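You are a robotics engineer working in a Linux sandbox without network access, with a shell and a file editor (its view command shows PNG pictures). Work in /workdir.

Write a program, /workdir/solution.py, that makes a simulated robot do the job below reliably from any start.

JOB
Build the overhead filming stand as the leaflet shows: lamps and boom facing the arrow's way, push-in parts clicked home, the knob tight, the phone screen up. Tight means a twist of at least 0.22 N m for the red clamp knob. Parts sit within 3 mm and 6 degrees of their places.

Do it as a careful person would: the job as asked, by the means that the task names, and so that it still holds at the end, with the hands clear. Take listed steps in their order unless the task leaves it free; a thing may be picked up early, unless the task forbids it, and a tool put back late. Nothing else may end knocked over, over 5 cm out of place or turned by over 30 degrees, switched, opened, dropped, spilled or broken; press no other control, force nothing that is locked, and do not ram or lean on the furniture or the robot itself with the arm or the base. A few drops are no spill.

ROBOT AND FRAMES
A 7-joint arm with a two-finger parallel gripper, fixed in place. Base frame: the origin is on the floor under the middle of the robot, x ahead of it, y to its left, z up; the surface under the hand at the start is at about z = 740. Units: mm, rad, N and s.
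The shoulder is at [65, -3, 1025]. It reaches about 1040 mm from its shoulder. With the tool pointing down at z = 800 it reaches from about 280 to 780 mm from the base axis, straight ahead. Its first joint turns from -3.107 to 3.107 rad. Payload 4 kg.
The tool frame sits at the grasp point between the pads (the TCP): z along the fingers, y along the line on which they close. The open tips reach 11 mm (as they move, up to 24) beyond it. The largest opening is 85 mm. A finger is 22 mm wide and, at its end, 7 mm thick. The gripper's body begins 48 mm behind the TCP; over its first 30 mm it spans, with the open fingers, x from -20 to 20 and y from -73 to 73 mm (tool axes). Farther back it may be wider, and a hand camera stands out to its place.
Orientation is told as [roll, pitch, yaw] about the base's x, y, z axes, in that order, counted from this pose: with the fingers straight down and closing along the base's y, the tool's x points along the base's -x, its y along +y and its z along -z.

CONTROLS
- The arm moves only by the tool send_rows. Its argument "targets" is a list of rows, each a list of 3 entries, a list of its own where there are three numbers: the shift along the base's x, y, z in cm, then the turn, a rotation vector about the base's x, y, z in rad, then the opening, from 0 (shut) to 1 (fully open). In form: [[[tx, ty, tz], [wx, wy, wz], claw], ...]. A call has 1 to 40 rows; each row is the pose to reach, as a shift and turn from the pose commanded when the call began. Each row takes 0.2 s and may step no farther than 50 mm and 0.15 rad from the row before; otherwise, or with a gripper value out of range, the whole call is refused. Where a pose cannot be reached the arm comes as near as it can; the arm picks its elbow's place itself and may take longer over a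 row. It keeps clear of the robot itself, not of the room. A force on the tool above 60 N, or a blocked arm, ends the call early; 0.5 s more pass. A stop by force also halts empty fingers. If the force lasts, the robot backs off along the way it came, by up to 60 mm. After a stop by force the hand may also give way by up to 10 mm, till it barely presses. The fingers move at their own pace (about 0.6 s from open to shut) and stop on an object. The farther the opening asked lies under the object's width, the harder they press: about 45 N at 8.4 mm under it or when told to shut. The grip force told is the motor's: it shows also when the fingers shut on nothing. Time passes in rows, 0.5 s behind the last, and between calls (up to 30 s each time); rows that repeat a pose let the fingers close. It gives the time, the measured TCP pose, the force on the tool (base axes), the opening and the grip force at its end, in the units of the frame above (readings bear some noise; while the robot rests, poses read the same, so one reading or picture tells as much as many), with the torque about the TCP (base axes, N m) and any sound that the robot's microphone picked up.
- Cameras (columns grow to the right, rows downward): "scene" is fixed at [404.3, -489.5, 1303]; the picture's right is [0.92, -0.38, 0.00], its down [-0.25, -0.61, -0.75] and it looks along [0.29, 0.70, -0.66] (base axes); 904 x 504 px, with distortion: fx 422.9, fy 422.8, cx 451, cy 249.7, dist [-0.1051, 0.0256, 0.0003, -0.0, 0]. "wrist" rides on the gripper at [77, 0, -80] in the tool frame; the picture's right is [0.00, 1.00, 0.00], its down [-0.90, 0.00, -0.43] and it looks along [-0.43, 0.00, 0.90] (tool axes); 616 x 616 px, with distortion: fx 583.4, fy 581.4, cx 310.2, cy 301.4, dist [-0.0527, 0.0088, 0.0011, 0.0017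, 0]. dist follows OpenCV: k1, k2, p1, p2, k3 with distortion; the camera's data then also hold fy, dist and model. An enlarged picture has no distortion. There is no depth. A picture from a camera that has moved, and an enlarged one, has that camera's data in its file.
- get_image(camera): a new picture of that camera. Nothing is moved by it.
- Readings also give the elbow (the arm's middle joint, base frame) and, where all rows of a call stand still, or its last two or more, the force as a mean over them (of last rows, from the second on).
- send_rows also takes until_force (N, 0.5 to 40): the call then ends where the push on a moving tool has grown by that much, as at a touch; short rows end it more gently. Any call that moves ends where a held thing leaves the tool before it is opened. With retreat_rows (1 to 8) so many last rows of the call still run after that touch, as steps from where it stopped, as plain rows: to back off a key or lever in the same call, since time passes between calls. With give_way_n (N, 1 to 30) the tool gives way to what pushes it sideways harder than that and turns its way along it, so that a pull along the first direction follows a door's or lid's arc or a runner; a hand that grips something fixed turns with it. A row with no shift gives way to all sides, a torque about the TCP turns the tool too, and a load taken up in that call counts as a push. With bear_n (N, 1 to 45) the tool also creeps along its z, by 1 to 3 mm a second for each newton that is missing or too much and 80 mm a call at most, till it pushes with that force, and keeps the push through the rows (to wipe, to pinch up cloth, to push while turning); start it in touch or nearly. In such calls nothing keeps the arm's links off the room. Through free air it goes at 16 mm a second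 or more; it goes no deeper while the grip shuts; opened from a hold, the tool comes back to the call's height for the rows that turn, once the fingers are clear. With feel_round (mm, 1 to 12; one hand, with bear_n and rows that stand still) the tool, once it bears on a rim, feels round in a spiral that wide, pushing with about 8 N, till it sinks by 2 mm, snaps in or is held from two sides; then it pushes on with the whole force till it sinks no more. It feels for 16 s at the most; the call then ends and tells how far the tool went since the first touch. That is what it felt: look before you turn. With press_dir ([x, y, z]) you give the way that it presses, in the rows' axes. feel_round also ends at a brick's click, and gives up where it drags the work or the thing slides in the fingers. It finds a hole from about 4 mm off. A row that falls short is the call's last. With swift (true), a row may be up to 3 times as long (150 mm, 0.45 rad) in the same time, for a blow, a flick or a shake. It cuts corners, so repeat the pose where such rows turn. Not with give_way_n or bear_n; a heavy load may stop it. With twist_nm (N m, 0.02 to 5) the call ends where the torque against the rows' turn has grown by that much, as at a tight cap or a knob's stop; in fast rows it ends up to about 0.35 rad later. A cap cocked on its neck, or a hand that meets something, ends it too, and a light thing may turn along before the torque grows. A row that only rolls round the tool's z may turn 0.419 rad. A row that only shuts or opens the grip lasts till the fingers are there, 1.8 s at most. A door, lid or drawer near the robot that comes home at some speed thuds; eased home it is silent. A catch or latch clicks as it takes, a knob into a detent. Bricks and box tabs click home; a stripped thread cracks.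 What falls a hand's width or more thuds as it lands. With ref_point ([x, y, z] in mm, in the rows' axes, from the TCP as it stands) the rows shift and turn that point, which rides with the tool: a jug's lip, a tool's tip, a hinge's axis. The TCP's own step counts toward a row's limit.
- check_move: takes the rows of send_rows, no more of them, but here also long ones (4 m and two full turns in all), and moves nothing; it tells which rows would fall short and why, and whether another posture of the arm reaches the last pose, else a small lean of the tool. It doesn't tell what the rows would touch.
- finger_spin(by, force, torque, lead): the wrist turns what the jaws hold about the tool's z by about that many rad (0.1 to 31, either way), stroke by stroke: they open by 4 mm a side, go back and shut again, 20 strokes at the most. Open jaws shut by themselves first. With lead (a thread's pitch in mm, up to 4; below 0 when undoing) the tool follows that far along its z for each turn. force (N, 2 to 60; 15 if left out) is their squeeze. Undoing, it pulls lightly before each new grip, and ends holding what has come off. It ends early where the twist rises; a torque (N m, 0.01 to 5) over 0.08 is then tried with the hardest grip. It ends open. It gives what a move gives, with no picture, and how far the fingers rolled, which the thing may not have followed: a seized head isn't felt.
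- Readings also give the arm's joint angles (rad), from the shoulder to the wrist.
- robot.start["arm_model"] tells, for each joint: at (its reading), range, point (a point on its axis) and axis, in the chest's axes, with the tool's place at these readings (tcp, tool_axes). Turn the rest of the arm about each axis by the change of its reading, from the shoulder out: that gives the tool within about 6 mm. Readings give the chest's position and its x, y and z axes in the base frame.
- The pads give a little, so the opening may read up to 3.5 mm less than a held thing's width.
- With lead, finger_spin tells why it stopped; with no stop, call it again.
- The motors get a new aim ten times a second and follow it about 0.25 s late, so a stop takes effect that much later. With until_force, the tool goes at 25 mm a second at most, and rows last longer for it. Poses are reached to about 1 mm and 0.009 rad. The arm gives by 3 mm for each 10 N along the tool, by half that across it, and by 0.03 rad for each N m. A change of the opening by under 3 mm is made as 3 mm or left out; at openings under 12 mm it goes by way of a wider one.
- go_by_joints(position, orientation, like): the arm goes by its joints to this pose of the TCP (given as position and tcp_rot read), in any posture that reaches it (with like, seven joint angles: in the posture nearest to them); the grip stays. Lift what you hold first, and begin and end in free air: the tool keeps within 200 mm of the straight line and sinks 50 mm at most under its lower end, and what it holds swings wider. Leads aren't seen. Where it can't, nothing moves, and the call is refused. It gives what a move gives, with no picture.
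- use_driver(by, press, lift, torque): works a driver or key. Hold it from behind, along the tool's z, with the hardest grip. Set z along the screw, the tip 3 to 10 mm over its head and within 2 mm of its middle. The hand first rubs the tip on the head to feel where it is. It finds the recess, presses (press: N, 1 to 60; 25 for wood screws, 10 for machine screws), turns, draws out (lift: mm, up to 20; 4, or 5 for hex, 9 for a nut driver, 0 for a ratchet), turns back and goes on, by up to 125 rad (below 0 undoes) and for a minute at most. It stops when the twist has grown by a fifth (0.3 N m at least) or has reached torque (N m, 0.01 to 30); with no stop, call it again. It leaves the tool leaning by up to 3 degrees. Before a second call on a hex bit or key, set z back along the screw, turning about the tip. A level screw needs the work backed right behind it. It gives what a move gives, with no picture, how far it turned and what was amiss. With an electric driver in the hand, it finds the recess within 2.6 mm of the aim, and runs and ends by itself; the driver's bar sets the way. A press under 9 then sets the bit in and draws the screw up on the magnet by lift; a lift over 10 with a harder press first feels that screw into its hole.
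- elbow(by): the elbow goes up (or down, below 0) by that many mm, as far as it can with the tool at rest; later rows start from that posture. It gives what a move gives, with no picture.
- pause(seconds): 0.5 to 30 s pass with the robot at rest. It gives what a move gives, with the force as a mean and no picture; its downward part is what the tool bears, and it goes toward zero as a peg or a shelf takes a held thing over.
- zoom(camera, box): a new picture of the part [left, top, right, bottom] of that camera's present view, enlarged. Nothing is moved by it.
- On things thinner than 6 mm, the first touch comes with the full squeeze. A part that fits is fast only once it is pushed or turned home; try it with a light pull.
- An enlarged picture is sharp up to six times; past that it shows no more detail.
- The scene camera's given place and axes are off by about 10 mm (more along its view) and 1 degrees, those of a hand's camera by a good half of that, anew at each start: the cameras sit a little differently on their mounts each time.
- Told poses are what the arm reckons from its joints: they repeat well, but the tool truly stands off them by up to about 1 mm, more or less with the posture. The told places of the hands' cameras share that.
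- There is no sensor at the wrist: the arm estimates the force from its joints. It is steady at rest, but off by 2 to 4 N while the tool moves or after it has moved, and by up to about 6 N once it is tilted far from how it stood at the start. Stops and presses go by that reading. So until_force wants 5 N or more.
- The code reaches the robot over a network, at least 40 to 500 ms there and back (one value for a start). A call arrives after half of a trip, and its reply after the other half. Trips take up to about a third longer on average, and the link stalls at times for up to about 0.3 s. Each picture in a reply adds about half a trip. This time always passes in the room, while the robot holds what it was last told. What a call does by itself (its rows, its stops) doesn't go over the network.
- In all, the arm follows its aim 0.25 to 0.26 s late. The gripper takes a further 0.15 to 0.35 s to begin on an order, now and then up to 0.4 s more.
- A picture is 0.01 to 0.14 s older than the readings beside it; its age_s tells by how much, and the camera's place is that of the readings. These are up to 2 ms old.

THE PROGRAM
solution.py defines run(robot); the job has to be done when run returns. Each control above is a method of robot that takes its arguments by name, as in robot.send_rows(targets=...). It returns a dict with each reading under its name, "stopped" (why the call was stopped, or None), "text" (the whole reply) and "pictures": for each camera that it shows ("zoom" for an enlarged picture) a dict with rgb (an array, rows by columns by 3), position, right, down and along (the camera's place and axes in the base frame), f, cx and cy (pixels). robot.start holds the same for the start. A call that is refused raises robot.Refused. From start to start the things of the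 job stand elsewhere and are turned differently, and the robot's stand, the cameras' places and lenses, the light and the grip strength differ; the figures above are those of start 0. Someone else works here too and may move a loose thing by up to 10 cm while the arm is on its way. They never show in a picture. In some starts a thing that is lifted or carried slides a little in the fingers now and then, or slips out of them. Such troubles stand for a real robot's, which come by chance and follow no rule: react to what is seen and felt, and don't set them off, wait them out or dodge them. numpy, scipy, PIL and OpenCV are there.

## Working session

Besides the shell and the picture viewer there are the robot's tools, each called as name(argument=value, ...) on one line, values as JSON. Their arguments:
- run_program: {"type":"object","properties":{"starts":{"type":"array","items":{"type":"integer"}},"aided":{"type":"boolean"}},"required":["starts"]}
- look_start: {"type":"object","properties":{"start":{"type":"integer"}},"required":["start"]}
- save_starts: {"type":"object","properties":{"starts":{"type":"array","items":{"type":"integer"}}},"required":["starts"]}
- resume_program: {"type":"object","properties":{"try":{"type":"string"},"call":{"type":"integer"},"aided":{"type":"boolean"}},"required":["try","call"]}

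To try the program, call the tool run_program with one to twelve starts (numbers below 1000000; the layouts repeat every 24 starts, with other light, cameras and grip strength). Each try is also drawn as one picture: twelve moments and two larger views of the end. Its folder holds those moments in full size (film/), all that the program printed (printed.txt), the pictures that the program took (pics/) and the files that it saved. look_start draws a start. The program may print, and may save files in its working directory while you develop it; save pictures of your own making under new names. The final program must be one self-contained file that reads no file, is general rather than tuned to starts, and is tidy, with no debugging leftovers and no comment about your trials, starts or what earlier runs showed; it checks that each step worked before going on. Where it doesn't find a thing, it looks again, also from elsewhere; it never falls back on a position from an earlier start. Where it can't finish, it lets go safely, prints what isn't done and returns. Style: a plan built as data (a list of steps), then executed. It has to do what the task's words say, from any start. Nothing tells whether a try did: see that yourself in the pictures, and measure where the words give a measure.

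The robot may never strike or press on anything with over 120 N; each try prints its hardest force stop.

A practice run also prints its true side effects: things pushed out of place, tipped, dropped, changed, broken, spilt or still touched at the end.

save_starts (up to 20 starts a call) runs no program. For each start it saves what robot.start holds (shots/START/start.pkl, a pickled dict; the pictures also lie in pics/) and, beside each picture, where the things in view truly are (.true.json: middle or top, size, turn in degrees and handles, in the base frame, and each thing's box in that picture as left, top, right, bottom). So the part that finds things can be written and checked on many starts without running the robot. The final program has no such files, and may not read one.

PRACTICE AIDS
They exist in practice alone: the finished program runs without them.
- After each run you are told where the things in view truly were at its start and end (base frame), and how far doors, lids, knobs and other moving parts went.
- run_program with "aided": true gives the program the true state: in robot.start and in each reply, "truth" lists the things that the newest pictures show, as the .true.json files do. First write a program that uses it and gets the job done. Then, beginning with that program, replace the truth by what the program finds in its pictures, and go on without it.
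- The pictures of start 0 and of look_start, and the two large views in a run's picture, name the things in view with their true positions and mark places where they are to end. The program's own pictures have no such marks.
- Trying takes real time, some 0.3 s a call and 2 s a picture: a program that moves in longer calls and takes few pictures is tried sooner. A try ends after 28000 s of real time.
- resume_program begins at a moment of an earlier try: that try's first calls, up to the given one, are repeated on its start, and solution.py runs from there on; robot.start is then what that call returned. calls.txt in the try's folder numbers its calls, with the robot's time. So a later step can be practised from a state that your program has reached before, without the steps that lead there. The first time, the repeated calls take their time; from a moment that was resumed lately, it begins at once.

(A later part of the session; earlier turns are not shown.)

run_program(starts=[85,86,87,88,89,90,91,92,93,94,95,96])

```text
start 85: the program ran to its end; ended at 972 s after 489 calls; force stops 0; side effects: none; picture: runs/033_start85/film.png
truly, at the start (base frame, mm): steel counterweight middle [566.0, 111.0, 756.0], turned 119.0 degrees; steel counterweight middle [492.0, 163.0, 747.0], turned -90.0 degrees; wooden boom middle [762.0, -194.0, 776.0], turned 89.0 degrees; red phone middle [605.0, -335.0, 762.0], turned -90.0 degrees; small fill lamp middle [713.0, 216.0, 795.0], turned -113.0 degrees; small fill lamp middle [785.0, 305.0, 786.0], turned -29.0 degrees; small microphone middle [667.0, 145.0, 791.0], turned 67.0 degrees; square column middle [735.0, 10.0, 833.0], turned -35.0 degrees; red clamp knob middle [583.0, 206.0, 756.0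], turned -164.0 degrees; yellow phone cradle middle [599.0, -170.0, 761.0], turned 132.0 degrees
truly, at the end (base frame, mm): steel counterweight middle [626.0, 51.0, 943.0], turned 116.0 degrees; steel counterweight middle [626.0, 51.0, 929.0], turned -88.0 degrees; wooden boom middle [626.0, -38.0, 929.0], turned -90.0 degrees; red phone middle [625.0, -119.0, 931.0], turned -90.0 degrees; small fill lamp middle [671.0, -51.0, 808.0], turned -90.0 degrees; small fill lamp middle [581.0, -50.0, 808.0], turned -91.0 degrees; small microphone middle [583.0, 34.0, 804.0], turned 65.0 degrees; square column middle [626.0, -15.0, 845.0], turned 0.0 degrees; red clamp knob middle [626.0, -15.0, 929.0], turned -72.0 degrees; yellow phone cradle middle [625.0, -118.0, 922.0], turned 90.0 degrees; blue iron foot middle [626.0, -7.0, 769.0], turned -90.0 degrees
trouble: the weight is not where it was
the stand is built

start 86: the program ran to its end; ended at 934 s after 431 calls; force stops 0; side effects: none; picture: runs/033_start86/film.png
truly, at the start (base frame, mm): steel counterweight middle [526.0, 133.0, 756.0], turned 83.0 degrees; steel counterweight middle [456.0, 206.0, 753.0], turned -2.0 degrees; wooden boom middle [690.0, -254.0, 776.0], turned -90.0 degrees; red phone middle [555.0, -335.0, 762.0], turned -90.0 degrees; small fill lamp middle [699.0, 213.0, 795.0], turned 66.0 degrees; small fill lamp middle [670.0, 255.0, 796.0], turned -90.0 degrees; small microphone middle [713.0, -13.0, 791.0], turned -74.0 degrees; square column middle [613.0, -157.0, 833.0], turned 28.0 degrees; red clamp knob middle [585.0, 195.0, 756.0], turned -90.0 degrees; yellow phone cradle middle [462.0, -182.0, 760.0], turned -89.0 degrees; filming stand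 parts board middle [595.0, -45.0, 756.0], turned -90.0 degrees; blue iron foot middle [575.0, -7.0, 769.0], turned -90.0 degrees
truly, at the end (base frame, mm): steel counterweight middle [576.0, 51.0, 929.0], turned 94.0 degrees; steel counterweight middle [576.0, 51.0, 943.0], turned 5.0 degrees; wooden boom middle [576.0, -38.0, 929.0], turned -90.0 degrees; red phone middle [575.0, -118.0, 931.0], turned -90.0 degrees; small fill lamp middle [531.0, -50.0, 808.0], turned -91.0 degrees; small fill lamp middle [621.0, -51.0, 808.0], turned -90.0 degrees; small microphone middle [533.0, 34.0, 804.0], turned -76.0 degrees; square column middle [576.0, -15.0, 845.0], turned 0.0 degrees; red clamp knob middle [576.0, -15.0, 929.0], turned -6.0 degrees; yellow phone cradle middle [575.0, -118.0, 922.0], turned -90.0 degrees; blue iron foot middle [576.0, -7.0, 769.0], turned -90.0 degrees
the stand is built

start 87: the program ran to its end; ended at 888 s after 456 calls; force stops 0; side effects: none; picture: runs/033_start87/film.png
truly, at the start (base frame, mm): steel counterweight middle [580.0, 100.0, 756.0], turned 144.0 degrees; steel counterweight middle [556.0, 174.0, 756.0], turned 174.0 degrees; wooden boom middle [695.0, -166.0, 776.0], turned -165.0 degrees; red phone middle [605.0, -335.0, 762.0], turned -90.0 degrees; small fill lamp middle [688.0, 196.0, 795.0], turned 180.0 degrees; small fill lamp middle [787.0, 265.0, 786.0], turned -5.0 degrees; small microphone middle [758.0, 53.0, 791.0], turned -98.0 degrees; square column middle [742.0, -51.0, 833.0], turned 173.0 degrees; red clamp knob middle [627.0, 190.0, 756.0], turned 158.0 degrees; yellow phone cradle middle [482.0, -203.0, 752.0], turned -157.0 degrees; blue iron foot middle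 [625.0, -7.0, 769.0], turned -90.0 degrees; filming stand parts board middle [645.0, -45.0, 756.0], turned -90.0 degrees; filming stand leaflet middle [915.0, -45.0, 873.0], turned -90.0 degrees
truly, at the end (base frame, mm): steel counterweight middle [626.0, 51.0, 943.0], turned 165.0 degrees; steel counterweight middle [626.0, 51.0, 929.0], turned 178.0 degrees; wooden boom middle [625.0, -38.0, 929.0], turned -90.0 degrees; red phone middle [625.0, -118.0, 931.0], turned -91.0 degrees; small fill lamp middle [670.0, -51.0, 808.0], turned -90.0 degrees; small fill lamp middle [580.0, -50.0, 808.0], turned -90.0 degrees; small microphone middle [583.0, 34.0, 804.0], turned -93.0 degrees; square column middle [625.0, -15.0, 845.0], turned 90.0 degrees; red clamp knob middle [625.0, -15.0, 929.0], turned -128.0 degrees; yellow phone cradle middle [624.0, -118.0, 922.0], turned -90.0 degrees; blue iron foot middle [625.0, -6.0, 769.0], turned -90.0 degrees
the stand is built

start 88: the program ran to its end; ended at 1123 s after 491 calls; force stops 0; side effects: none; picture: runs/033_start88/film.png
truly, at the start (base frame, mm): steel counterweight middle [575.0, 39.0, 756.0], turned 179.0 degrees; steel counterweight middle [359.0, 286.0, 747.0], turned -180.0 degrees; wooden boom middle [706.0, -93.0, 776.0], turned 73.0 degrees; red phone middle [555.0, -185.0, 762.0], turned -90.0 degrees; small fill lamp middle [699.0, 449.0, 795.0], turned -26.0 degrees; small fill lamp middle [616.0, 347.0, 795.0], turned -125.0 degrees; small microphone middle [701.0, 162.0, 791.0], turned -166.0 degrees; square column middle [711.0, 96.0, 833.0], turned 35.0 degrees; red clamp knob middle [533.0, 334.0, 756.0], turned 5.0 degrees; yellow phone cradle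 middle [555.0, -80.0, 762.0], turned -90.0 degrees
truly, at the end (base frame, mm): steel counterweight middle [575.0, 201.0, 943.0], turned -176.0 degrees; steel counterweight middle [575.0, 202.0, 929.0], turned -171.0 degrees; wooden boom middle [574.0, 112.0, 929.0], turned -90.0 degrees; red phone middle [574.0, 32.0, 931.0], turned -91.0 degrees; small fill lamp middle [530.0, 100.0, 808.0], turned -90.0 degrees; small fill lamp middle [620.0, 99.0, 808.0], turned -90.0 degrees; small microphone middle [532.0, 183.0, 804.0], turned -157.0 degrees; square column middle [575.0, 135.0, 845.0], turned 0.0 degrees; red clamp knob middle [575.0, 135.0, 929.0], turned 80.0 degrees; yellow phone cradle middle [574.0, 32.0, 922.0], turned -91.0 degrees; blue iron foot middle [575.0, 143.0, 769.0], turned -90.0 degrees
trouble: the cradle slipped
the stand is built

start 89: the program ran to its end; ended at 1181 s after 526 calls; force stops 0; side effects: none; picture: runs/033_start89/film.png
truly, at the start (base frame, mm): steel counterweight middle [513.0, 197.0, 756.0], turned 127.0 degrees; steel counterweight middle [445.0, 218.0, 747.0], turned -119.0 degrees; wooden boom middle [690.0, -204.0, 776.0], turned -90.0 degrees; red phone middle [555.0, -285.0, 762.0], turned -90.0 degrees; small fill lamp middle [691.0, 371.0, 786.0], turned 161.0 degrees; small fill lamp middle [737.0, 366.0, 786.0], turned 27.0 degrees; small microphone middle [691.0, 130.0, 791.0], turned 173.0 degrees; square column middle [736.0, -33.0, 824.0], turned 175.0 degrees; red clamp knob middle [543.0, 258.0, 756.0], turned 176.0 degrees; yellow phone cradle middle [570.0, -126.0, 761.0], turned -179.0 degrees; blue iron foot middle [575.0, 43.0, 769.0], turned -90.0 degrees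; filming stand parts board middle [595.0, 5.0, 756.0], turned -90.0 degrees
truly, at the end (base frame, mm): steel counterweight middle [577.0, 102.0, 929.0], turned 113.0 degrees; steel counterweight middle [576.0, 101.0, 943.0], turned -129.0 degrees; wooden boom middle [575.0, 12.0, 929.0], turned -91.0 degrees; red phone middle [574.0, -68.0, 931.0], turned -91.0 degrees; small fill lamp middle [621.0, -1.0, 808.0], turned -90.0 degrees; small fill lamp middle [531.0, -1.0, 808.0], turned -90.0 degrees; small microphone middle [533.0, 83.0, 804.0], turned 165.0 degrees; square column middle [576.0, 35.0, 845.0], turned 180.0 degrees; red clamp knob middle [576.0, 35.0, 929.0], turned -100.0 degrees; yellow phone cradle middle [574.0, -68.0, 922.0], turned -91.0 degrees; blue iron foot middle [576.0, 43.0, 769.0], turned -90.0 degrees
trouble: the boom is not where it was
trouble: the weight slipped
the stand is built

start 90: the program ran to its end; ended at 1022 s after 457 calls; force stops 0; side effects: none; picture: runs/033_start90/film.png
truly, at the start (base frame, mm): steel counterweight middle [360.0, 291.0, 747.0], turned -132.0 degrees; steel counterweight middle [495.0, 274.0, 756.0], turned 30.0 degrees; wooden boom middle [690.0, -204.0, 776.0], turned -90.0 degrees; red phone middle [555.0, -285.0, 762.0], turned -90.0 degrees; small fill lamp middle [691.0, 236.0, 795.0], turned 164.0 degrees; small fill lamp middle [684.0, 336.0, 795.0], turned 128.0 degrees; small microphone middle [636.0, 164.0, 791.0], turned -92.0 degrees; square column middle [696.0, 53.0, 833.0], turned -158.0 degrees; red clamp knob middle [585.0, 245.0, 756.0], turned -90.0 degrees; yellow phone cradle middle [550.0, -113.0, 761.0], turned 93.0 degrees
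truly, at the end (base frame, mm): steel counterweight middle [576.0, 101.0, 943.0], turned -125.0 degrees; steel counterweight middle [576.0, 101.0, 929.0], turned 34.0 degrees; wooden boom middle [575.0, 12.0, 929.0], turned -90.0 degrees; red phone middle [574.0, -68.0, 931.0], turned -90.0 degrees; small fill lamp middle [621.0, -1.0, 808.0], turned -90.0 degrees; small fill lamp middle [531.0, -1.0, 808.0], turned -90.0 degrees; small microphone middle [533.0, 83.0, 804.0], turned -91.0 degrees; square column middle [576.0, 35.0, 845.0], turned 180.0 degrees; red clamp knob middle [576.0, 35.0, 929.0], turned -9.0 degrees; yellow phone cradle middle [575.0, -68.0, 922.0], turned 90.0 degrees; blue iron foot middle [576.0, 43.0, 769.0], turned -90.0 degrees
the stand is built

start 91: the program ran to its end; ended at 1365 s after 454 calls; force stops 0; side effects: none; picture: runs/033_start91/film.png
truly, at the start (base frame, mm): steel counterweight middle [394.0, 195.0, 747.0], turned -48.0 degrees; steel counterweight middle [510.0, 196.0, 756.0], turned 139.0 degrees; wooden boom middle [683.0, -167.0, 776.0], turned -91.0 degrees; red phone middle [555.0, -285.0, 762.0], turned -90.0 degrees; small fill lamp middle [670.0, 240.0, 796.0], turned -90.0 degrees; small fill lamp middle [739.0, 340.0, 786.0], turned -131.0 degrees; small microphone middle [734.0, 138.0, 782.0], turned 82.0 degrees; square column middle [684.0, 27.0, 833.0], turned -110.0 degrees; red clamp knob middle [564.0, 266.0, 756.0], turned -112.0 degrees; yellow phone cradle middle [535.0, -101.0, 761.0], turned -85.0 degrees; blue iron foot middle [575.0, 43.0, 769.0], turned -90.0 degrees; filming stand parts board middle [595.0, 5.0, 756.0], turned -90.0 degrees; filming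 stand leaflet middle [865.0, 5.0, 873.0], turned -90.0 degrees
truly, at the end (base frame, mm): steel counterweight middle [576.0, 101.0, 929.0], turned -55.0 degrees; steel counterweight middle [576.0, 101.0, 943.0], turned 141.0 degrees; wooden boom middle [576.0, 11.0, 929.0], turned -90.0 degrees; red phone middle [575.0, -69.0, 931.0], turned -91.0 degrees; small fill lamp middle [621.0, -1.0, 808.0], turned -90.0 degrees; small fill lamp middle [531.0, -1.0, 808.0], turned -90.0 degrees; small microphone middle [533.0, 83.0, 804.0], turned 75.0 degrees; square column middle [576.0, 35.0, 845.0], turned -90.0 degrees; red clamp knob middle [576.0, 35.0, 929.0], turned -33.0 degrees; yellow phone cradle middle [575.0, -69.0, 922.0], turned 90.0 degrees; blue iron foot middle [576.0, 43.0, 769.0], turned -90.0 degrees
the stand is built

start 92: the program ran to its end; ended at 898 s after 467 calls; force stops 0; side effects: none; picture: runs/033_start92/film.png
truly, at the start (base frame, mm): steel counterweight middle [472.0, 96.0, 756.0], turned -34.0 degrees; steel counterweight middle [440.0, 171.0, 747.0], turned 23.0 degrees; wooden boom middle [711.0, -221.0, 776.0], turned 105.0 degrees; red phone middle [555.0, -335.0, 762.0], turned -90.0 degrees; small fill lamp middle [670.0, 190.0, 796.0], turned -90.0 degrees; small fill lamp middle [713.0, 235.0, 795.0], turned -110.0 degrees; small microphone middle [694.0, 71.0, 791.0], turned 23.0 degrees; square column middle [599.0, -151.0, 833.0], turned -117.0 degrees; red clamp knob middle [554.0, 102.0, 756.0], turned -172.0 degrees; yellow phone cradle middle [441.0, -167.0, 752.0], turned -164.0 degrees; blue iron foot middle [575.0, -7.0, 769.0], turned -90.0 degrees; filming stand parts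 board middle [595.0, -45.0, 756.0], turned -90.0 degrees
truly, at the end (base frame, mm): steel counterweight middle [577.0, 51.0, 929.0], turned -28.0 degrees; steel counterweight middle [577.0, 51.0, 943.0], turned 23.0 degrees; wooden boom middle [576.0, -38.0, 929.0], turned -90.0 degrees; red phone middle [576.0, -118.0, 931.0], turned -90.0 degrees; small fill lamp middle [621.0, -50.0, 808.0], turned -90.0 degrees; small fill lamp middle [531.0, -50.0, 808.0], turned -90.0 degrees; small microphone middle [533.0, 34.0, 804.0], turned 23.0 degrees; square column middle [576.0, -15.0, 845.0], turned -90.0 degrees; red clamp knob middle [576.0, -15.0, 929.0], turned -92.0 degrees; yellow phone cradle middle [576.0, -118.0, 922.0], turned -90.0 degrees; blue iron foot middle [576.0, -6.0, 769.0], turned -90.0 degrees
the stand is built

start 93: the program ran to its end; ended at 852 s after 438 calls; force stops 0; side effects: none; picture: runs/033_start93/film.png
truly, at the start (base frame, mm): steel counterweight middle [569.0, 265.0, 756.0], turned 61.0 degrees; steel counterweight middle [473.0, 137.0, 756.0], turned 145.0 degrees; wooden boom middle [702.0, -137.0, 776.0], turned -82.0 degrees; red phone middle [555.0, -285.0, 762.0], turned -90.0 degrees; small fill lamp middle [639.0, 253.0, 795.0], turned 56.0 degrees; small fill lamp middle [706.0, 274.0, 795.0], turned -135.0 degrees; small microphone middle [629.0, 203.0, 791.0], turned -4.0 degrees; square column middle [721.0, 46.0, 833.0], turned -55.0 degrees; red clamp knob middle [407.0, 226.0, 747.0], turned -74.0 degrees; yellow phone cradle middle [520.0, -106.0, 761.0], turned 23.0 degrees; blue iron foot middle [575.0, 43.0, 769.0], turned -90.0 degrees; filming stand parts board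 middle [595.0, 5.0, 756.0], turned -90.0 degrees
truly, at the end (base frame, mm): steel counterweight middle [576.0, 101.0, 929.0], turned 67.0 degrees; steel counterweight middle [576.0, 101.0, 943.0], turned 141.0 degrees; wooden boom middle [576.0, 12.0, 929.0], turned -90.0 degrees; red phone middle [575.0, -68.0, 931.0], turned -90.0 degrees; small fill lamp middle [531.0, -1.0, 808.0], turned -89.0 degrees; small fill lamp middle [621.0, -1.0, 808.0], turned -90.0 degrees; small microphone middle [533.0, 83.0, 804.0], turned -3.0 degrees; square column middle [576.0, 35.0, 845.0], turned -90.0 degrees; red clamp knob middle [576.0, 35.0, 929.0], turned 27.0 degrees; yellow phone cradle middle [575.0, -68.0, 922.0], turned 90.0 degrees; blue iron foot middle [576.0, 43.0, 769.0], turned -90.0 degrees
the stand is built

start 94: the program ran to its end; ended at 932 s after 426 calls; force stops 0; side effects: none; picture: runs/033_start94/film.png
truly, at the start (base frame, mm): steel counterweight middle [494.0, 88.0, 756.0], turned 13.0 degrees; steel counterweight middle [596.0, 148.0, 756.0], turned 176.0 degrees; wooden boom middle [690.0, -304.0, 776.0], turned -90.0 degrees; red phone middle [555.0, -385.0, 762.0], turned -90.0 degrees; small fill lamp middle [722.0, 163.0, 795.0], turned -24.0 degrees; small fill lamp middle [668.0, 171.0, 795.0], turned -105.0 degrees; small microphone middle [730.0, 88.0, 782.0], turned 11.0 degrees; square column middle [697.0, -150.0, 833.0], turned 94.0 degrees; red clamp knob middle [451.0, 147.0, 752.0], turned 9.0 degrees; yellow phone cradle middle [525.0, -229.0, 761.0], turned -129.0 degrees; blue iron foot middle [575.0, -57.0, 769.0], turned -90.0 degrees; filming stand parts board middle [595.0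, -95.0, 756.0], turned -90.0 degrees
truly, at the end (base frame, mm): steel counterweight middle [576.0, 1.0, 929.0], turned 11.0 degrees; steel counterweight middle [576.0, 1.0, 943.0], turned -175.0 degrees; wooden boom middle [576.0, -88.0, 929.0], turned -90.0 degrees; red phone middle [575.0, -168.0, 931.0], turned -91.0 degrees; small fill lamp middle [530.0, -100.0, 808.0], turned -90.0 degrees; small fill lamp middle [620.0, -101.0, 808.0], turned -90.0 degrees; small microphone middle [533.0, -16.0, 804.0], turned 5.0 degrees; square column middle [575.0, -65.0, 845.0], turned 90.0 degrees; red clamp knob middle [575.0, -65.0, 929.0], turned 87.0 degrees; yellow phone cradle middle [575.0, -168.0, 922.0], turned -90.0 degrees; blue iron foot middle [576.0, -56.0, 769.0], turned -90.0 degrees
the stand is built

start 95: the program ran to its end; ended at 1114 s after 492 calls; force stops 0; side effects: none; picture: runs/033_start95/film.png
truly, at the start (base frame, mm): steel counterweight middle [585.0, -32.0, 756.0], turned -101.0 degrees; steel counterweight middle [388.0, 310.0, 747.0], turned 55.0 degrees; wooden boom middle [740.0, -154.0, 776.0], turned -90.0 degrees; red phone middle [605.0, -235.0, 762.0], turned -90.0 degrees; small fill lamp middle [657.0, 291.0, 795.0], turned 21.0 degrees; small fill lamp middle [764.0, 391.0, 795.0], turned -171.0 degrees; small microphone middle [718.0, 117.0, 791.0], turned 13.0 degrees; square column middle [674.0, 216.0, 833.0], turned -42.0 degrees; red clamp knob middle [580.0, 315.0, 756.0], turned -140.0 degrees; yellow phone cradle middle [498.0, -112.0, 756.0], turned -167.0 degrees; filming stand parts board middle [645.0, 55.0, 756.0], turned -90.0 degrees; blue iron foot middle [625.0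, 93.0, 769.0], turned -90.0 degrees
truly, at the end (base frame, mm): steel counterweight middle [626.0, 152.0, 943.0], turned -117.0 degrees; steel counterweight middle [626.0, 152.0, 929.0], turned 61.0 degrees; wooden boom middle [626.0, 62.0, 929.0], turned -90.0 degrees; red phone middle [625.0, -18.0, 931.0], turned -90.0 degrees; small fill lamp middle [671.0, 50.0, 808.0], turned -90.0 degrees; small fill lamp middle [581.0, 50.0, 808.0], turned -90.0 degrees; small microphone middle [583.0, 134.0, 804.0], turned 24.0 degrees; square column middle [626.0, 86.0, 845.0], turned 0.0 degrees; red clamp knob middle [626.0, 86.0, 929.0], turned -72.0 degrees; yellow phone cradle middle [625.0, -18.0, 922.0], turned -90.0 degrees; blue iron foot middle [626.0, 94.0, 769.0], turned -90.0 degrees
the stand is built

start 96: the program ran to its end; ended at 967 s after 477 calls; force stops 0; side effects: none; picture: runs/033_start96/film.png
truly, at the start (base frame, mm): steel counterweight middle [332.0, 153.0, 747.0], turned -160.0 degrees; steel counterweight middle [509.0, 234.0, 756.0], turned -91.0 degrees; wooden boom middle [721.0, -9.0, 776.0], turned 99.0 degrees; red phone middle [555.0, -235.0, 762.0], turned -90.0 degrees; small fill lamp middle [740.0, 416.0, 786.0], turned -15.0 degrees; small fill lamp middle [941.0, 284.0, 750.0], turned -1.0 degrees; small microphone middle [689.0, 189.0, 791.0], turned -54.0 degrees; square column middle [640.0, 247.0, 833.0], turned 60.0 degrees; red clamp knob middle [522.0, 325.0, 756.0], turned -1.0 degrees; yellow phone cradle middle [449.0, -73.0, 752.0], turned 54.0 degrees; filming stand parts board middle [595.0, 55.0, 756.0], turned -90.0 degrees; blue iron foot middle [575.0, 93.0, 769.0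], turned -90.0 degrees
truly, at the end (base frame, mm): steel counterweight middle [576.0, 152.0, 943.0], turned -174.0 degrees; steel counterweight middle [576.0, 151.0, 929.0], turned -104.0 degrees; wooden boom middle [575.0, 62.0, 929.0], turned -91.0 degrees; red phone middle [574.0, -18.0, 931.0], turned -91.0 degrees; small fill lamp middle [620.0, 49.0, 808.0], turned -90.0 degrees; small fill lamp middle [530.0, 50.0, 808.0], turned -90.0 degrees; small microphone middle [533.0, 134.0, 804.0], turned -49.0 degrees; square column middle [575.0, 85.0, 845.0], turned 90.0 degrees; red clamp knob middle [575.0, 85.0, 929.0], turned 78.0 degrees; yellow phone cradle middle [574.0, -18.0, 922.0], turned 89.0 degrees; blue iron foot middle [575.0, 93.0, 769.0], turned -90.0 degrees
the stand is built
```

```bash
cd /workdir; for s in 85 86 87 88 89 90 91 92 93 94 95 96; do f=runs/033_start$s/notes.txt; echo "== $s snaps $(grep -c 'heard:.*snap' $f) pops $(grep -c 'heard:.*pop' $f) thud $(grep -c 'thud' $f) felt $(grep -c '  felt' $f) misfits $(grep -c '  misfit' $f) searches $(grep -c 'search for' $f)"; grep -E "^  (park|drag)" $f | cut -c1-60; grep "  stroke" $f | tail -1; grep "  twists" $f | tail -1; grep "  result" $f | awk '{printf "%s/%s/%s ",$2,$3,$4}'; echo; done
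```

```text
== 85 snaps 5 pops 0 thud 0 felt 1 misfits 10 searches 2
  park cradle cost 0.00 w 40 skew 0.00 open 60 grip [-0.   -
  stroke 0.68 0 [ 0.5  -0.5   1.36] [-0.4, 0.4, -0.8] 52.8
  twists [0.47 0.51] 6.9
0.57/-0.26/0.01 0.3/0.62/0.01 0.42/0.75/0.01 0.53/0.31/0.0 1.4/0.37/0.05 0.51/0.16/0.01 0.38/0.63/0.01 0.24/0.07/0.01 0.22/-0.02/0.02 0.29/-0.68/0.01 
== 86 snaps 5 pops 0 thud 0 felt 2 misfits 10 searches 1
  stroke 0.43 0 [ 0.07 -0.53 -0.26] [0.7, 0.0, 0.2] 52.7
  twists [-0.11  0.09  0.08  0.25  0.22  0.18  0.2   0.32  0.45  0.37] 7.1
0.63/-0.87/0.0 0.66/0.08/0.01 0.71/-0.16/0.01 0.72/0.01/0.01 1.03/0.11/0.02 0.2/-0.66/0.01 0.48/-0.35/0.01 0.32/-0.75/0.03 0.24/-0.23/0.02 0.32/-1.1/0.01 
== 87 snaps 5 pops 0 thud 0 felt 1 misfits 10 searches 1
  park weight cost 0.00 w 38 skew 0.00 open 58 grip [-0.    
  stroke 0.43 0 [-0.47 -0.01  0.  ] [1.6, -0.6, 0.4] 52.8
  twists [0.   0.07 0.1  0.3  0.2  0.22 0.21 0.15 0.29 0.42 0.43] 8.9
0.56/-1.07/0.0 0.27/0.14/0.01 0.65/-0.52/0.02 0.57/0.0/0.0 0.28/1.19/0.05 0.65/-0.55/0.01 0.22/-0.3/0.01 0.19/-0.77/0.02 0.24/0.01/0.02 0.51/-0.64/0.01 
== 88 snaps 5 pops 0 thud 0 felt 0 misfits 10 searches 2
  park weight cost 0.00 w 38 skew 0.00 open 58 grip [-0.    
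  park cradle None
  stroke 0.53 0 [-0.7  -0.54  0.34] [-2.4, -0.5, -1.0] 52.9
  twists [0.34 0.34 0.37 0.53] 7.5
0.58/-1.4/0.0 0.7/-0.71/0.04 1.24/-0.99/0.01 1.03/-0.68/0.0 0.52/-0.32/0.02 0.59/-1.07/0.01 0.45/-0.15/0.01 0.2/-0.11/0.0 0.43/0.59/0.01 0.17/-0.85/0.01 
== 89 snaps 5 pops 0 thud 0 felt 1 misfits 10 searches 3
  park cradle cost 0.53 w 40 skew 0.00 open 85.0 grip [ -0. 
  stroke 0.5 0 [ 1.69  0.21 -0.33] [-2.3, 0.3, 0.3] 52.8
  twists [0.34 0.45 0.42] 7.5
0.72/-1.18/0.0 0.71/-0.5/0.02 0.96/-0.68/0.02 0.48/-0.26/0.0 0.56/0.25/0.05 0.62/-0.71/0.01 0.56/0.02/0.0 0.21/-0.17/0.01 0.17/0.23/0.01 0.46/-0.85/0.0 
== 90 snaps 5 pops 0 thud 0 felt 0 misfits 10 searches 1
  park cradle cost 0.00 w 40 skew 0.00 open 60 grip [-0.   -
  stroke 0.57 0 [-0.04 -0.6  -0.37] [1.4, 2.7, -2.6] 52.7
  twists [0.14 0.01 0.1  0.15 0.23 0.35 0.3  0.29 0.28 0.43 0.47] 4.5
0.73/-1.17/0.01 0.17/-0.25/0.01 0.13/-0.3/0.01 0.3/0.0/0.0 0.43/0.92/0.05 0.55/-0.77/0.01 0.42/-0.23/0.01 0.25/-0.11/0.01 0.39/0.23/0.01 0.01/-0.7/0.0 
== 91 snaps 5 pops 0 thud 0 felt 1 misfits 10 searches 2
  stroke 0.39 0 [-0.37 -0.26  0.08] [-0.4, -0.2, 0.1] 52.6
  twists [-0.06  0.04 -0.15  0.08  0.14  0.38  0.42] 7.6
0.61/-1.12/0.01 0.92/-0.02/0.02 0.95/-0.37/0.01 0.54/0.03/0.01 0.56/0.57/0.06 0.31/-0.8/0.01 0.33/-0.21/0.01 0.25/-0.53/0.02 0.39/0.39/0.02 0.27/-0.93/0.01 
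== 92 snaps 5 pops 0 thud 0 felt 2 misfits 11 searches 1
  park knob cost 0.00 w 40.6 skew 0.00 open 60.6 grip [ 0.  
  stroke 0.34 0 [-0.32 -0.47  0.09] [0.3, -1.8, 1.7] 52.8
  twists [ 0.03  0.06  0.1  -0.08 -0.01  0.14 -0.06  0.07 -0.03 -0.06  0.04  0.13  0.03 -0.04  0.04  0.1   0.24  0.22  0.29  0.29  0.35] 8.8
1.79/-1.19/0.0 1.76/-0.89/0.01 1.7/-0.47/0.01 1.95/-0.83/0.01 1.05/1.28/0.06 0.91/-0.3/0.01 0.16/-0.12/0.01 0.73/-0.38/0.01 0.27/-0.09/0.02 1.33/-0.66/0.04 
== 93 snaps 5 pops 0 thud 0 felt 0 misfits 10 searches 1
  stroke 0.47 0 [-0.06  1.38  0.44] [0.4, 1.1, 0.8] 52.8
  twists [-0.05 -0.04  0.01  0.    0.   -0.11 -0.12  0.   -0.03 -0.06 -0.13  0.16  0.16 -0.12  0.04 -0.02 -0.13 -0.13  0.11  0.    0.34] 7.6
0.61/0.18/0.0 1.0/0.13/0.01 0.44/0.1/0.02 0.22/0.0/0.0 0.28/0.84/0.04 0.81/-0.34/0.01 0.01/0.05/0.01 0.18/0.16/0.01 0.35/0.38/0.01 0.48/-0.67/0.01 
== 94 snaps 5 pops 0 thud 0 felt 0 misfits 10 searches 1
  stroke 0.4 0 [ 1.34  0.   -0.78] [-0.2, -0.3, 0.6] 52.8
  twists [0.03 0.   0.06 0.09 0.12 0.04 0.04 0.08 0.03 0.18 0.19 0.2  0.15 0.12 0.16 0.19 0.25 0.36 0.46] 6.4
0.24/-0.44/0.01 0.41/0.26/0.01 1.13/-0.19/0.01 0.67/-0.07/0.01 0.91/0.68/0.06 0.29/-0.32/0.01 0.42/-0.1/0.01 0.27/-0.23/0.02 0.36/0.18/0.02 0.14/-0.73/0.0 
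== 95 snaps 5 pops 0 thud 0 felt 1 misfits 10 searches 1
  park weight cost 0.00 w 38 skew 0.00 open 58 grip [-0.   -
  stroke 0.69 0 [-1.18 -0.69 -0.23] [0.4, -2.6, 1.2] 52.8
  twists [0.55 0.63] 7.4
0.63/-0.81/0.0 0.92/0.01/0.03 0.94/0.45/0.03 0.37/0.29/0.0 0.56/1.11/0.06 0.71/-0.78/0.0 0.27/-0.53/0.01 0.15/-0.56/0.01 0.11/0.06/0.01 0.58/-0.67/0.01 
== 96 snaps 5 pops 0 thud 0 felt 1 misfits 10 searches 2
  park lamp None
  drag lamp (array([[  0.46,  -0.26,   0.85, 917.23],
  stroke 0.66 0 [ 0.51 -0.45  0.01] [0.2, 1.0, -0.3] 52.9
  twists [0.6  0.62] 6.4
0.88/-0.9/0.01 0.37/-0.26/0.01 1.12/-0.11/0.01 0.64/0.15/0.0 0.13/0.38/0.05 0.88/-0.76/0.0 0.84/-0.51/0.01 0.92/-0.26/0.01 0.28/0.26/0.0 0.35/-0.58/0.01 
```

View /workdir/runs/033_start88/film.png

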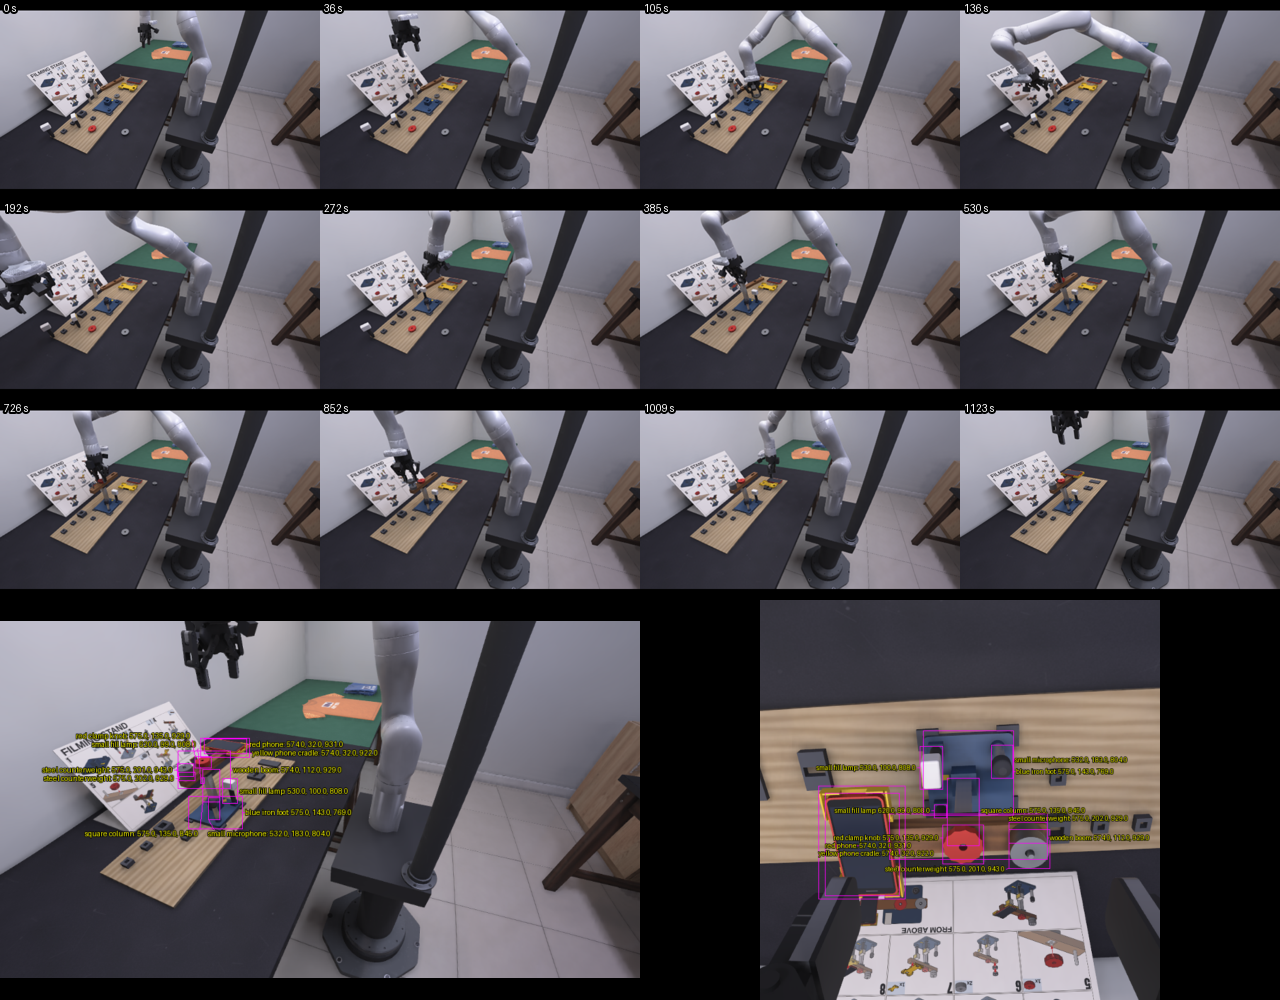

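```bash
cd /workdir; grep -v "^      >" runs/033_start92/notes.txt | cut -c1-150 | sed -n '12,112p'
```

```text
  survey crad [ 441 -165  754] t0; boom [ 710 -220  776] t0; phon [ 555 -336  758] t0; knob [553 103 757] t0; weig [439 172 748] t0; weig [470  98 758
STEP 0 microphone after call 33 t 52.3 wall 328 cpu 52 {'send_rows': 37, 'get_image': 18, 'zoom': 9}
  ahead cradle 0.17
  ahead boom 0.09
  ahead phone 0.0
  ahead knob inf
  [2] locate knob m 0.62 d [-0.32 -0.23 -0.35] [0.  0.  0.1] at [552.82 102.37 749.18] rpy [-0.   0.   8.3]
  park knob cost 0.00 w 40.6 skew 0.00 open 60.6 grip [ 0.    0.   26.48] rpy [   0.    0. -135.]
  [3] before grasp knob m 0.81 d [ 1.73 -0.5  -0.09] [-0.3  0.3 -0.4] at [554.55 101.87 749.09] rpy [-0.3  0.4  7.9]
  [4] in hand knob m 0.75 d [ 0.6  -0.51 -0.45] [-0.2  0.3  0.2] at [388.04 273.43 781.38] rpy [-0.2  0.5  0.1]
  ahead weight 0.01
  ahead weight 0.01
  [5] locate microphone m 0.70 d [ 0.28 -0.53 -1.15] [ 0.   0.  -0.4] at [693.06  71.7  747.61] rpy [  0.   -0.  -88.3]
  grasp cost 0.01 w 24 skew 0.00 open 44 grip [ 2.62 -0.   84.42] rpy [  0.  -10.3 180. ]
  [6] before grasp microphone m 0.75 d [ 0.89  0.85 -0.09] [ 0.4 -0.3  0. ] at [693.95  72.55 747.53] rpy [  0.3   0.4 -88.3]
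  [7] in hand microphone m 0.76 d [-0.04 -0.41 -0.5 ] [-0.1 -0.6  0.2] at [530.42  34.27 814.94] rpy [  0.2   0.1 -89.5]
  [8] host foot m 0.85 d [ 1.34 -0.23  0.01] [ 0. -0.  0.] at [575.19  -6.1  749.49] rpy [ -0.3   0.  -89.9]
  [9] in hand microphone m 0.75 d [ 0.03 -0.07 -0.01] [-0.1 -0.   0.1] at [531.91  33.43 778.46] rpy [ -0.2  -0.1 -90. ]
  [10] host foot m 0.78 d [-0.06 -0.8  -0.  ] [ 0. -0. -0.] at [575.13  -6.9  749.49] rpy [ -0.3   0.1 -89.9]
  lowered 9.97
  felt 8.17
  [11] in hand microphone m 0.57 d [-1.73 -1.32  3.08] [-0.5  1.4 -0.3] at [531.67  29.46 773.74] rpy [ -1.7  -0.4 -90.4]
  [12] host foot m 0.75 d [-0.01  0.15 -0.2 ] [ 0.  -0.  -0.1] at [575.11  -6.75 749.28] rpy [ -0.2   0.1 -90. ]
  misfit 3.81 11.23 0.03
  [13] in hand microphone m 0.70 d [-0.97 -5.8  -0.87] [-6.3  1.  -0.2] at [530.54  23.7  814.1 ] rpy [ -2.6  -6.7 -90.5]
  [14] host foot m 0.84 d [0.2  0.53 0.05] [ 0.  -0.   0.1] at [575.31  -6.23 749.33] rpy [ -0.2   0.1 -89.9]
  [15] in hand microphone m 0.73 d [-0.09 -0.07 -0.03] [-0.1  0.1  0. ] at [532.29  33.35 778.19] rpy [ -0.1  -0.2 -89.8]
  [16] host foot m 0.82 d [ 0.03 -0.46 -0.1 ] [ 0.  -0.  -0.1] at [575.33  -6.69 749.23] rpy [ -0.2   0.1 -89.9]
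  lowered 10.46
  felt -0.54
  [17] in hand microphone m 0.64 d [ 0.28 -0.44  0.47] [-0.3 -0.2  0.1] at [532.18  37.75 762.42] rpy [ -0.5   1.1 -89.9]
  [18] host foot m 0.82 d [-0.16 -0.09 -0.2 ] [ 0.  -0.  -0.1] at [575.17  -6.78 749.03] rpy [ -0.2   0.2 -90. ]
  misfit 4.56 0.13 0.02
  pressed 13 -0.33 0 0
  pressed 17 -1.13 1 0
  [19] inspect microphone m 0.75 d [-2.   -3.53 -1.46] [-1.1 -0.2  0.3] at [530.45  33.54 761.09] rpy [ -0.2   0.1 -89.5]
  result 1.79 -1.19 0.0
STEP 1 left lamp after call 94 t 211.2 wall 551 cpu 60 {'send_rows': 221, 'get_image': 35, 'zoom': 22}
  ahead knob 0.0
  [20] locate lamp m 0.64 d [ 0.14 -0.25 -0.3 ] [-0.   0.  -0.5] at [668.62 190.67 749.86] rpy [  0.   -0.  -90.3]
  [21] locate lamp m 0.63 d [ 1.27 -0.4  -1.61] [   0.    -0.  -179.8] at [712.21 235.48 747.92] rpy [   0.    -0.  -110.2]
  grasp cost 0.23 w 36 skew 0.00 open 56 grip [-0.    0.   91.58] rpy [ 0. -0.  0.]
  [22] before grasp lamp m 0.68 d [1.33 0.61 0.04] [-0.1  0.2  0.6] at [669.95 191.29 749.9 ] rpy [ -0.2  -0.1 -89.7]
  [23] in hand lamp m 0.77 d [ 0.3  -1.17 -0.83] [-0.3  0.4  0.3] at [619.99 -52.37 813.14] rpy [ -0.6  -0.4 -89.6]
  [24] host foot m 0.83 d [-0.23  1.1   0.26] [-0.  0. -0.] at [574.95  -5.67 749.29] rpy [ -0.2   0.1 -90. ]
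  [25] in hand lamp m 0.73 d [-0.09 -0.09 -0.15] [0. 0. 0.] at [620.08 -50.15 778.22] rpy [ -0.3   0.2 -90.1]
  [26] host foot m 0.82 d [ 0.37 -0.26  0.18] [-0.  0. -0.] at [575.32  -5.94 749.46] rpy [ -0.2   0.1 -90.1]
  lowered -0.21
  [27] in hand lamp m 0.75 d [ 0.05  0.28 -0.11] [ 0.3 -0.1 -0.1] at [619.66 -50.47 761.85] rpy [ -0.3   0.2 -90.2]
  [28] host foot m 0.85 d [-0.25  0.16 -0.05] [-0.  0. -0.] at [575.07  -5.77 749.42] rpy [ -0.2   0.1 -90.1]
  misfit 0.71 -0.34 0.0
  pressed 13 0.09 1 0
  pressed 17 -0.91 2 0
  [29] inspect lamp m 0.68 d [-1.33 -0.33 -0.61] [-0.5 -0.   0.1] at [618.82 -51.14 761.31] rpy [ -0.2  -0.3 -90. ]
  result 1.76 -0.89 0.01
STEP 2 right lamp after call 130 t 271.4 wall 639 cpu 65 {'send_rows': 282, 'get_image': 50, 'zoom': 27}
  [30] locate lamp m 0.64 d [-0.61  0.12  0.77] [-0.  -0.   0.1] at [711.6  235.6  748.69] rpy [   0.    -0.  -110.1]
  grasp cost 0.02 w 36 skew 0.00 open 56 grip [ 2.43 -0.   91.36] rpy [  0.  -10.3 180. ]
  [31] before grasp lamp m 0.78 d [1.33 0.18 0.16] [ 0.1 -0.1 -0.2] at [712.93 235.78 748.85] rpy [   0.1    0.1 -110.4]
  [32] in hand lamp m 0.74 d [-0.18  0.38 -0.68] [-0.  -0.5  0.1] at [529.72 -49.2  813.93] rpy [  0.3  -0.  -90.1]
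  [33] host foot m 0.84 d [ 0.29 -0.74  0.1 ] [ 0.1 -0.1  0.1] at [575.36  -6.51 749.51] rpy [ -0.1   0.1 -90.1]
  [34] in hand lamp m 0.74 d [-0.    0.13  0.5 ] [ 0.3  0.  -0.1] at [530.15 -50.35 778.68] rpy [ -0.2   0.2 -90.2]
  [35] host foot m 0.87 d [-0.   -0.17 -0.03] [ 0. -0. -0.] at [575.36  -6.68 749.49] rpy [ -0.1   0.2 -90.1]
  lowered 0.35
  [36] in hand lamp m 0.74 d [ 0.02 -0.72  0.16] [-0.4 -0.   0. ] at [530.29 -50.74 762.95] rpy [ -0.2  -0.2 -90.2]
  [37] host foot m 0.89 d [-0.26 -0.16  0.11] [ 0. -0.  0.] at [575.1   -6.84 749.6 ] rpy [ -0.    0.2 -90.1]
  misfit 0.24 0.46 0.01
  pressed 13 -0.92 2 0
  pressed 17 -2.02 3 0
  [38] inspect lamp m 0.68 d [-2.25  0.79 -0.91] [-0.2  0.1 -0.6] at [528.39 -50.58 762.02] rpy [ -0.2  -0.3 -90.7]
  result 1.7 -0.47 0.01
STEP 3 column after call 165 t 337.4 wall 722 cpu 68 {'send_rows': 348, 'get_image': 58, 'zoom': 32}
  [39] locate column m 0.71 d [-0.05 -0.14 -0.63] [-0.   0.1 -0. ] at [ 598.18 -149.55  748.9 ] rpy [ 0.1  0.  62.8]
  grasp cost 0.01 w 34 skew 0.00 open 54 grip [ -2.11   0.   148.61] rpy [  0.  -10.3   0. ]
  [40] before grasp column m 0.76 d [ 0.94 -1.53  0.16] [-0.3 -0.1  0.1] at [ 599.12 -151.08  749.05] rpy [   0.2   -0.3 -117.1]
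  [41] in hand column m 0.83 d [-0.67  0.99  0.08] [ 0.7 -0.   0. ] at [574.96 -12.98 830.03] rpy [  0.    1.2 -90. ]
  [42] host foot m 0.87 d [ 0.64  1.42 -0.1 ] [ 0. -0. -0.] at [575.74  -5.42 749.5 ] rpy [ -0.    0.2 -90.1]
  [43] in hand column m 0.86 d [0.03 0.05 0.09] [ 0.1 -0.  -0. ] at [576.09 -12.93 793.46] rpy [  0.1   0.2 -90. ]
  [44] host foot m 0.85 d [-0.24 -0.56 -0.14] [ 0. -0.  0.] at [575.5   -5.98 749.36] rpy [  0.    0.2 -90. ]
  lowered 1.6
  [45] in hand column m 0.86 d [-0.09 -0.81 -0.15] [-0.4  0.   0. ] at [575.11 -15.19 762.63] rpy [  0.1  -0.1 -90. ]
  [46] host foot m 0.87 d [-0.11 -0.26  0.02] [ 0. -0. -0.] at [575.39  -6.24 749.38] rpy [  0.1   0.3 -90.1]
  misfit 0.92 1.29 0.01
  pressed 13 -1.77 3 0
  pressed 17 -1.67 3 0
  pressed 21 -2.57 4 0
  [47] inspect column m 0.72 d [-2.33  1.3  -2.27] [ 0.1  0.5 -0. ] at [573.42 -14.29 760.51] rpy [ -0.3   0.  -90. ]
  result 1.95 -0.83 0.01
STEP 4 boom after call 200 t 404.8 wall 811 cpu 71 {'send_rows': 415, 'get_image': 69, 'zoom': 40}
  [48] locate boom m 0.78 d [-0.06  0.02  0.38] [ 0.   0.  -0.1] at [ 716.42 -242.79  749.07] rpy [ -0.   -0.  105.2]
  grasp cost 0.08 w 32 skew 0.00 open 52 grip [ 0.   -0.   27.01] rpy [  0.  -0. 180.]
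  [49] before grasp boom m 0.84 d [0.71 0.79 0.48] [ 0.2 -0.   0.1] at [ 717.12 -242.    749.55] rpy [ -0.1  -0.2 105.3]
  [50] in hand boom m 0.84 d [-0.84  0.15  0.01] [0.6 0.1 0.1] at [538.88 -14.37 968.17] rpy [ -0.5   0.8 -89.9]
  [51] host column m 0.69 d [ 0.33  0.35 -0.03] [0. 0. 0.] at [574.73 -13.95 760.9 ] rpy [ -0.1   0.1 -90. ]
  [52] in hand boom m 0.83 d [-0.01  0.04 -0.08] [-0.2  0.  -0. ] at [574.83 -14.59 931.9 ] rpy [ -0.2   0.1 -89.9]
  [53] host column m 0.00 d [0. 0. 0.] [0. 0. 0.] at [574.73 -13.95 760.9 ] rpy [ -0.1   0.1 -90. ]
  lowered 1.22
  [54] in hand boom m 0.74 d [-0.02 -0.03 -0.19] [-0.2  0.1 -0. ] at [575.01 -14.88 902.64] rpy [ -0.3  -0.  -90. ]
  [55] host column m 0.32 d [-0.26 -0.51  0.17] [ 0. -0. -0.] at [574.47 -14.45 761.07] rpy [ -0.1   0.2 -90. ]
  misfit 0.24 0.57 0.01
  [56] inspect boom m 0.80 d [-0.62  1.57  0.43] [ 3.3 -1.  -0.2] at [574.62 -13.8  903.35] rpy [  0.7   3.2 -90.1]
```

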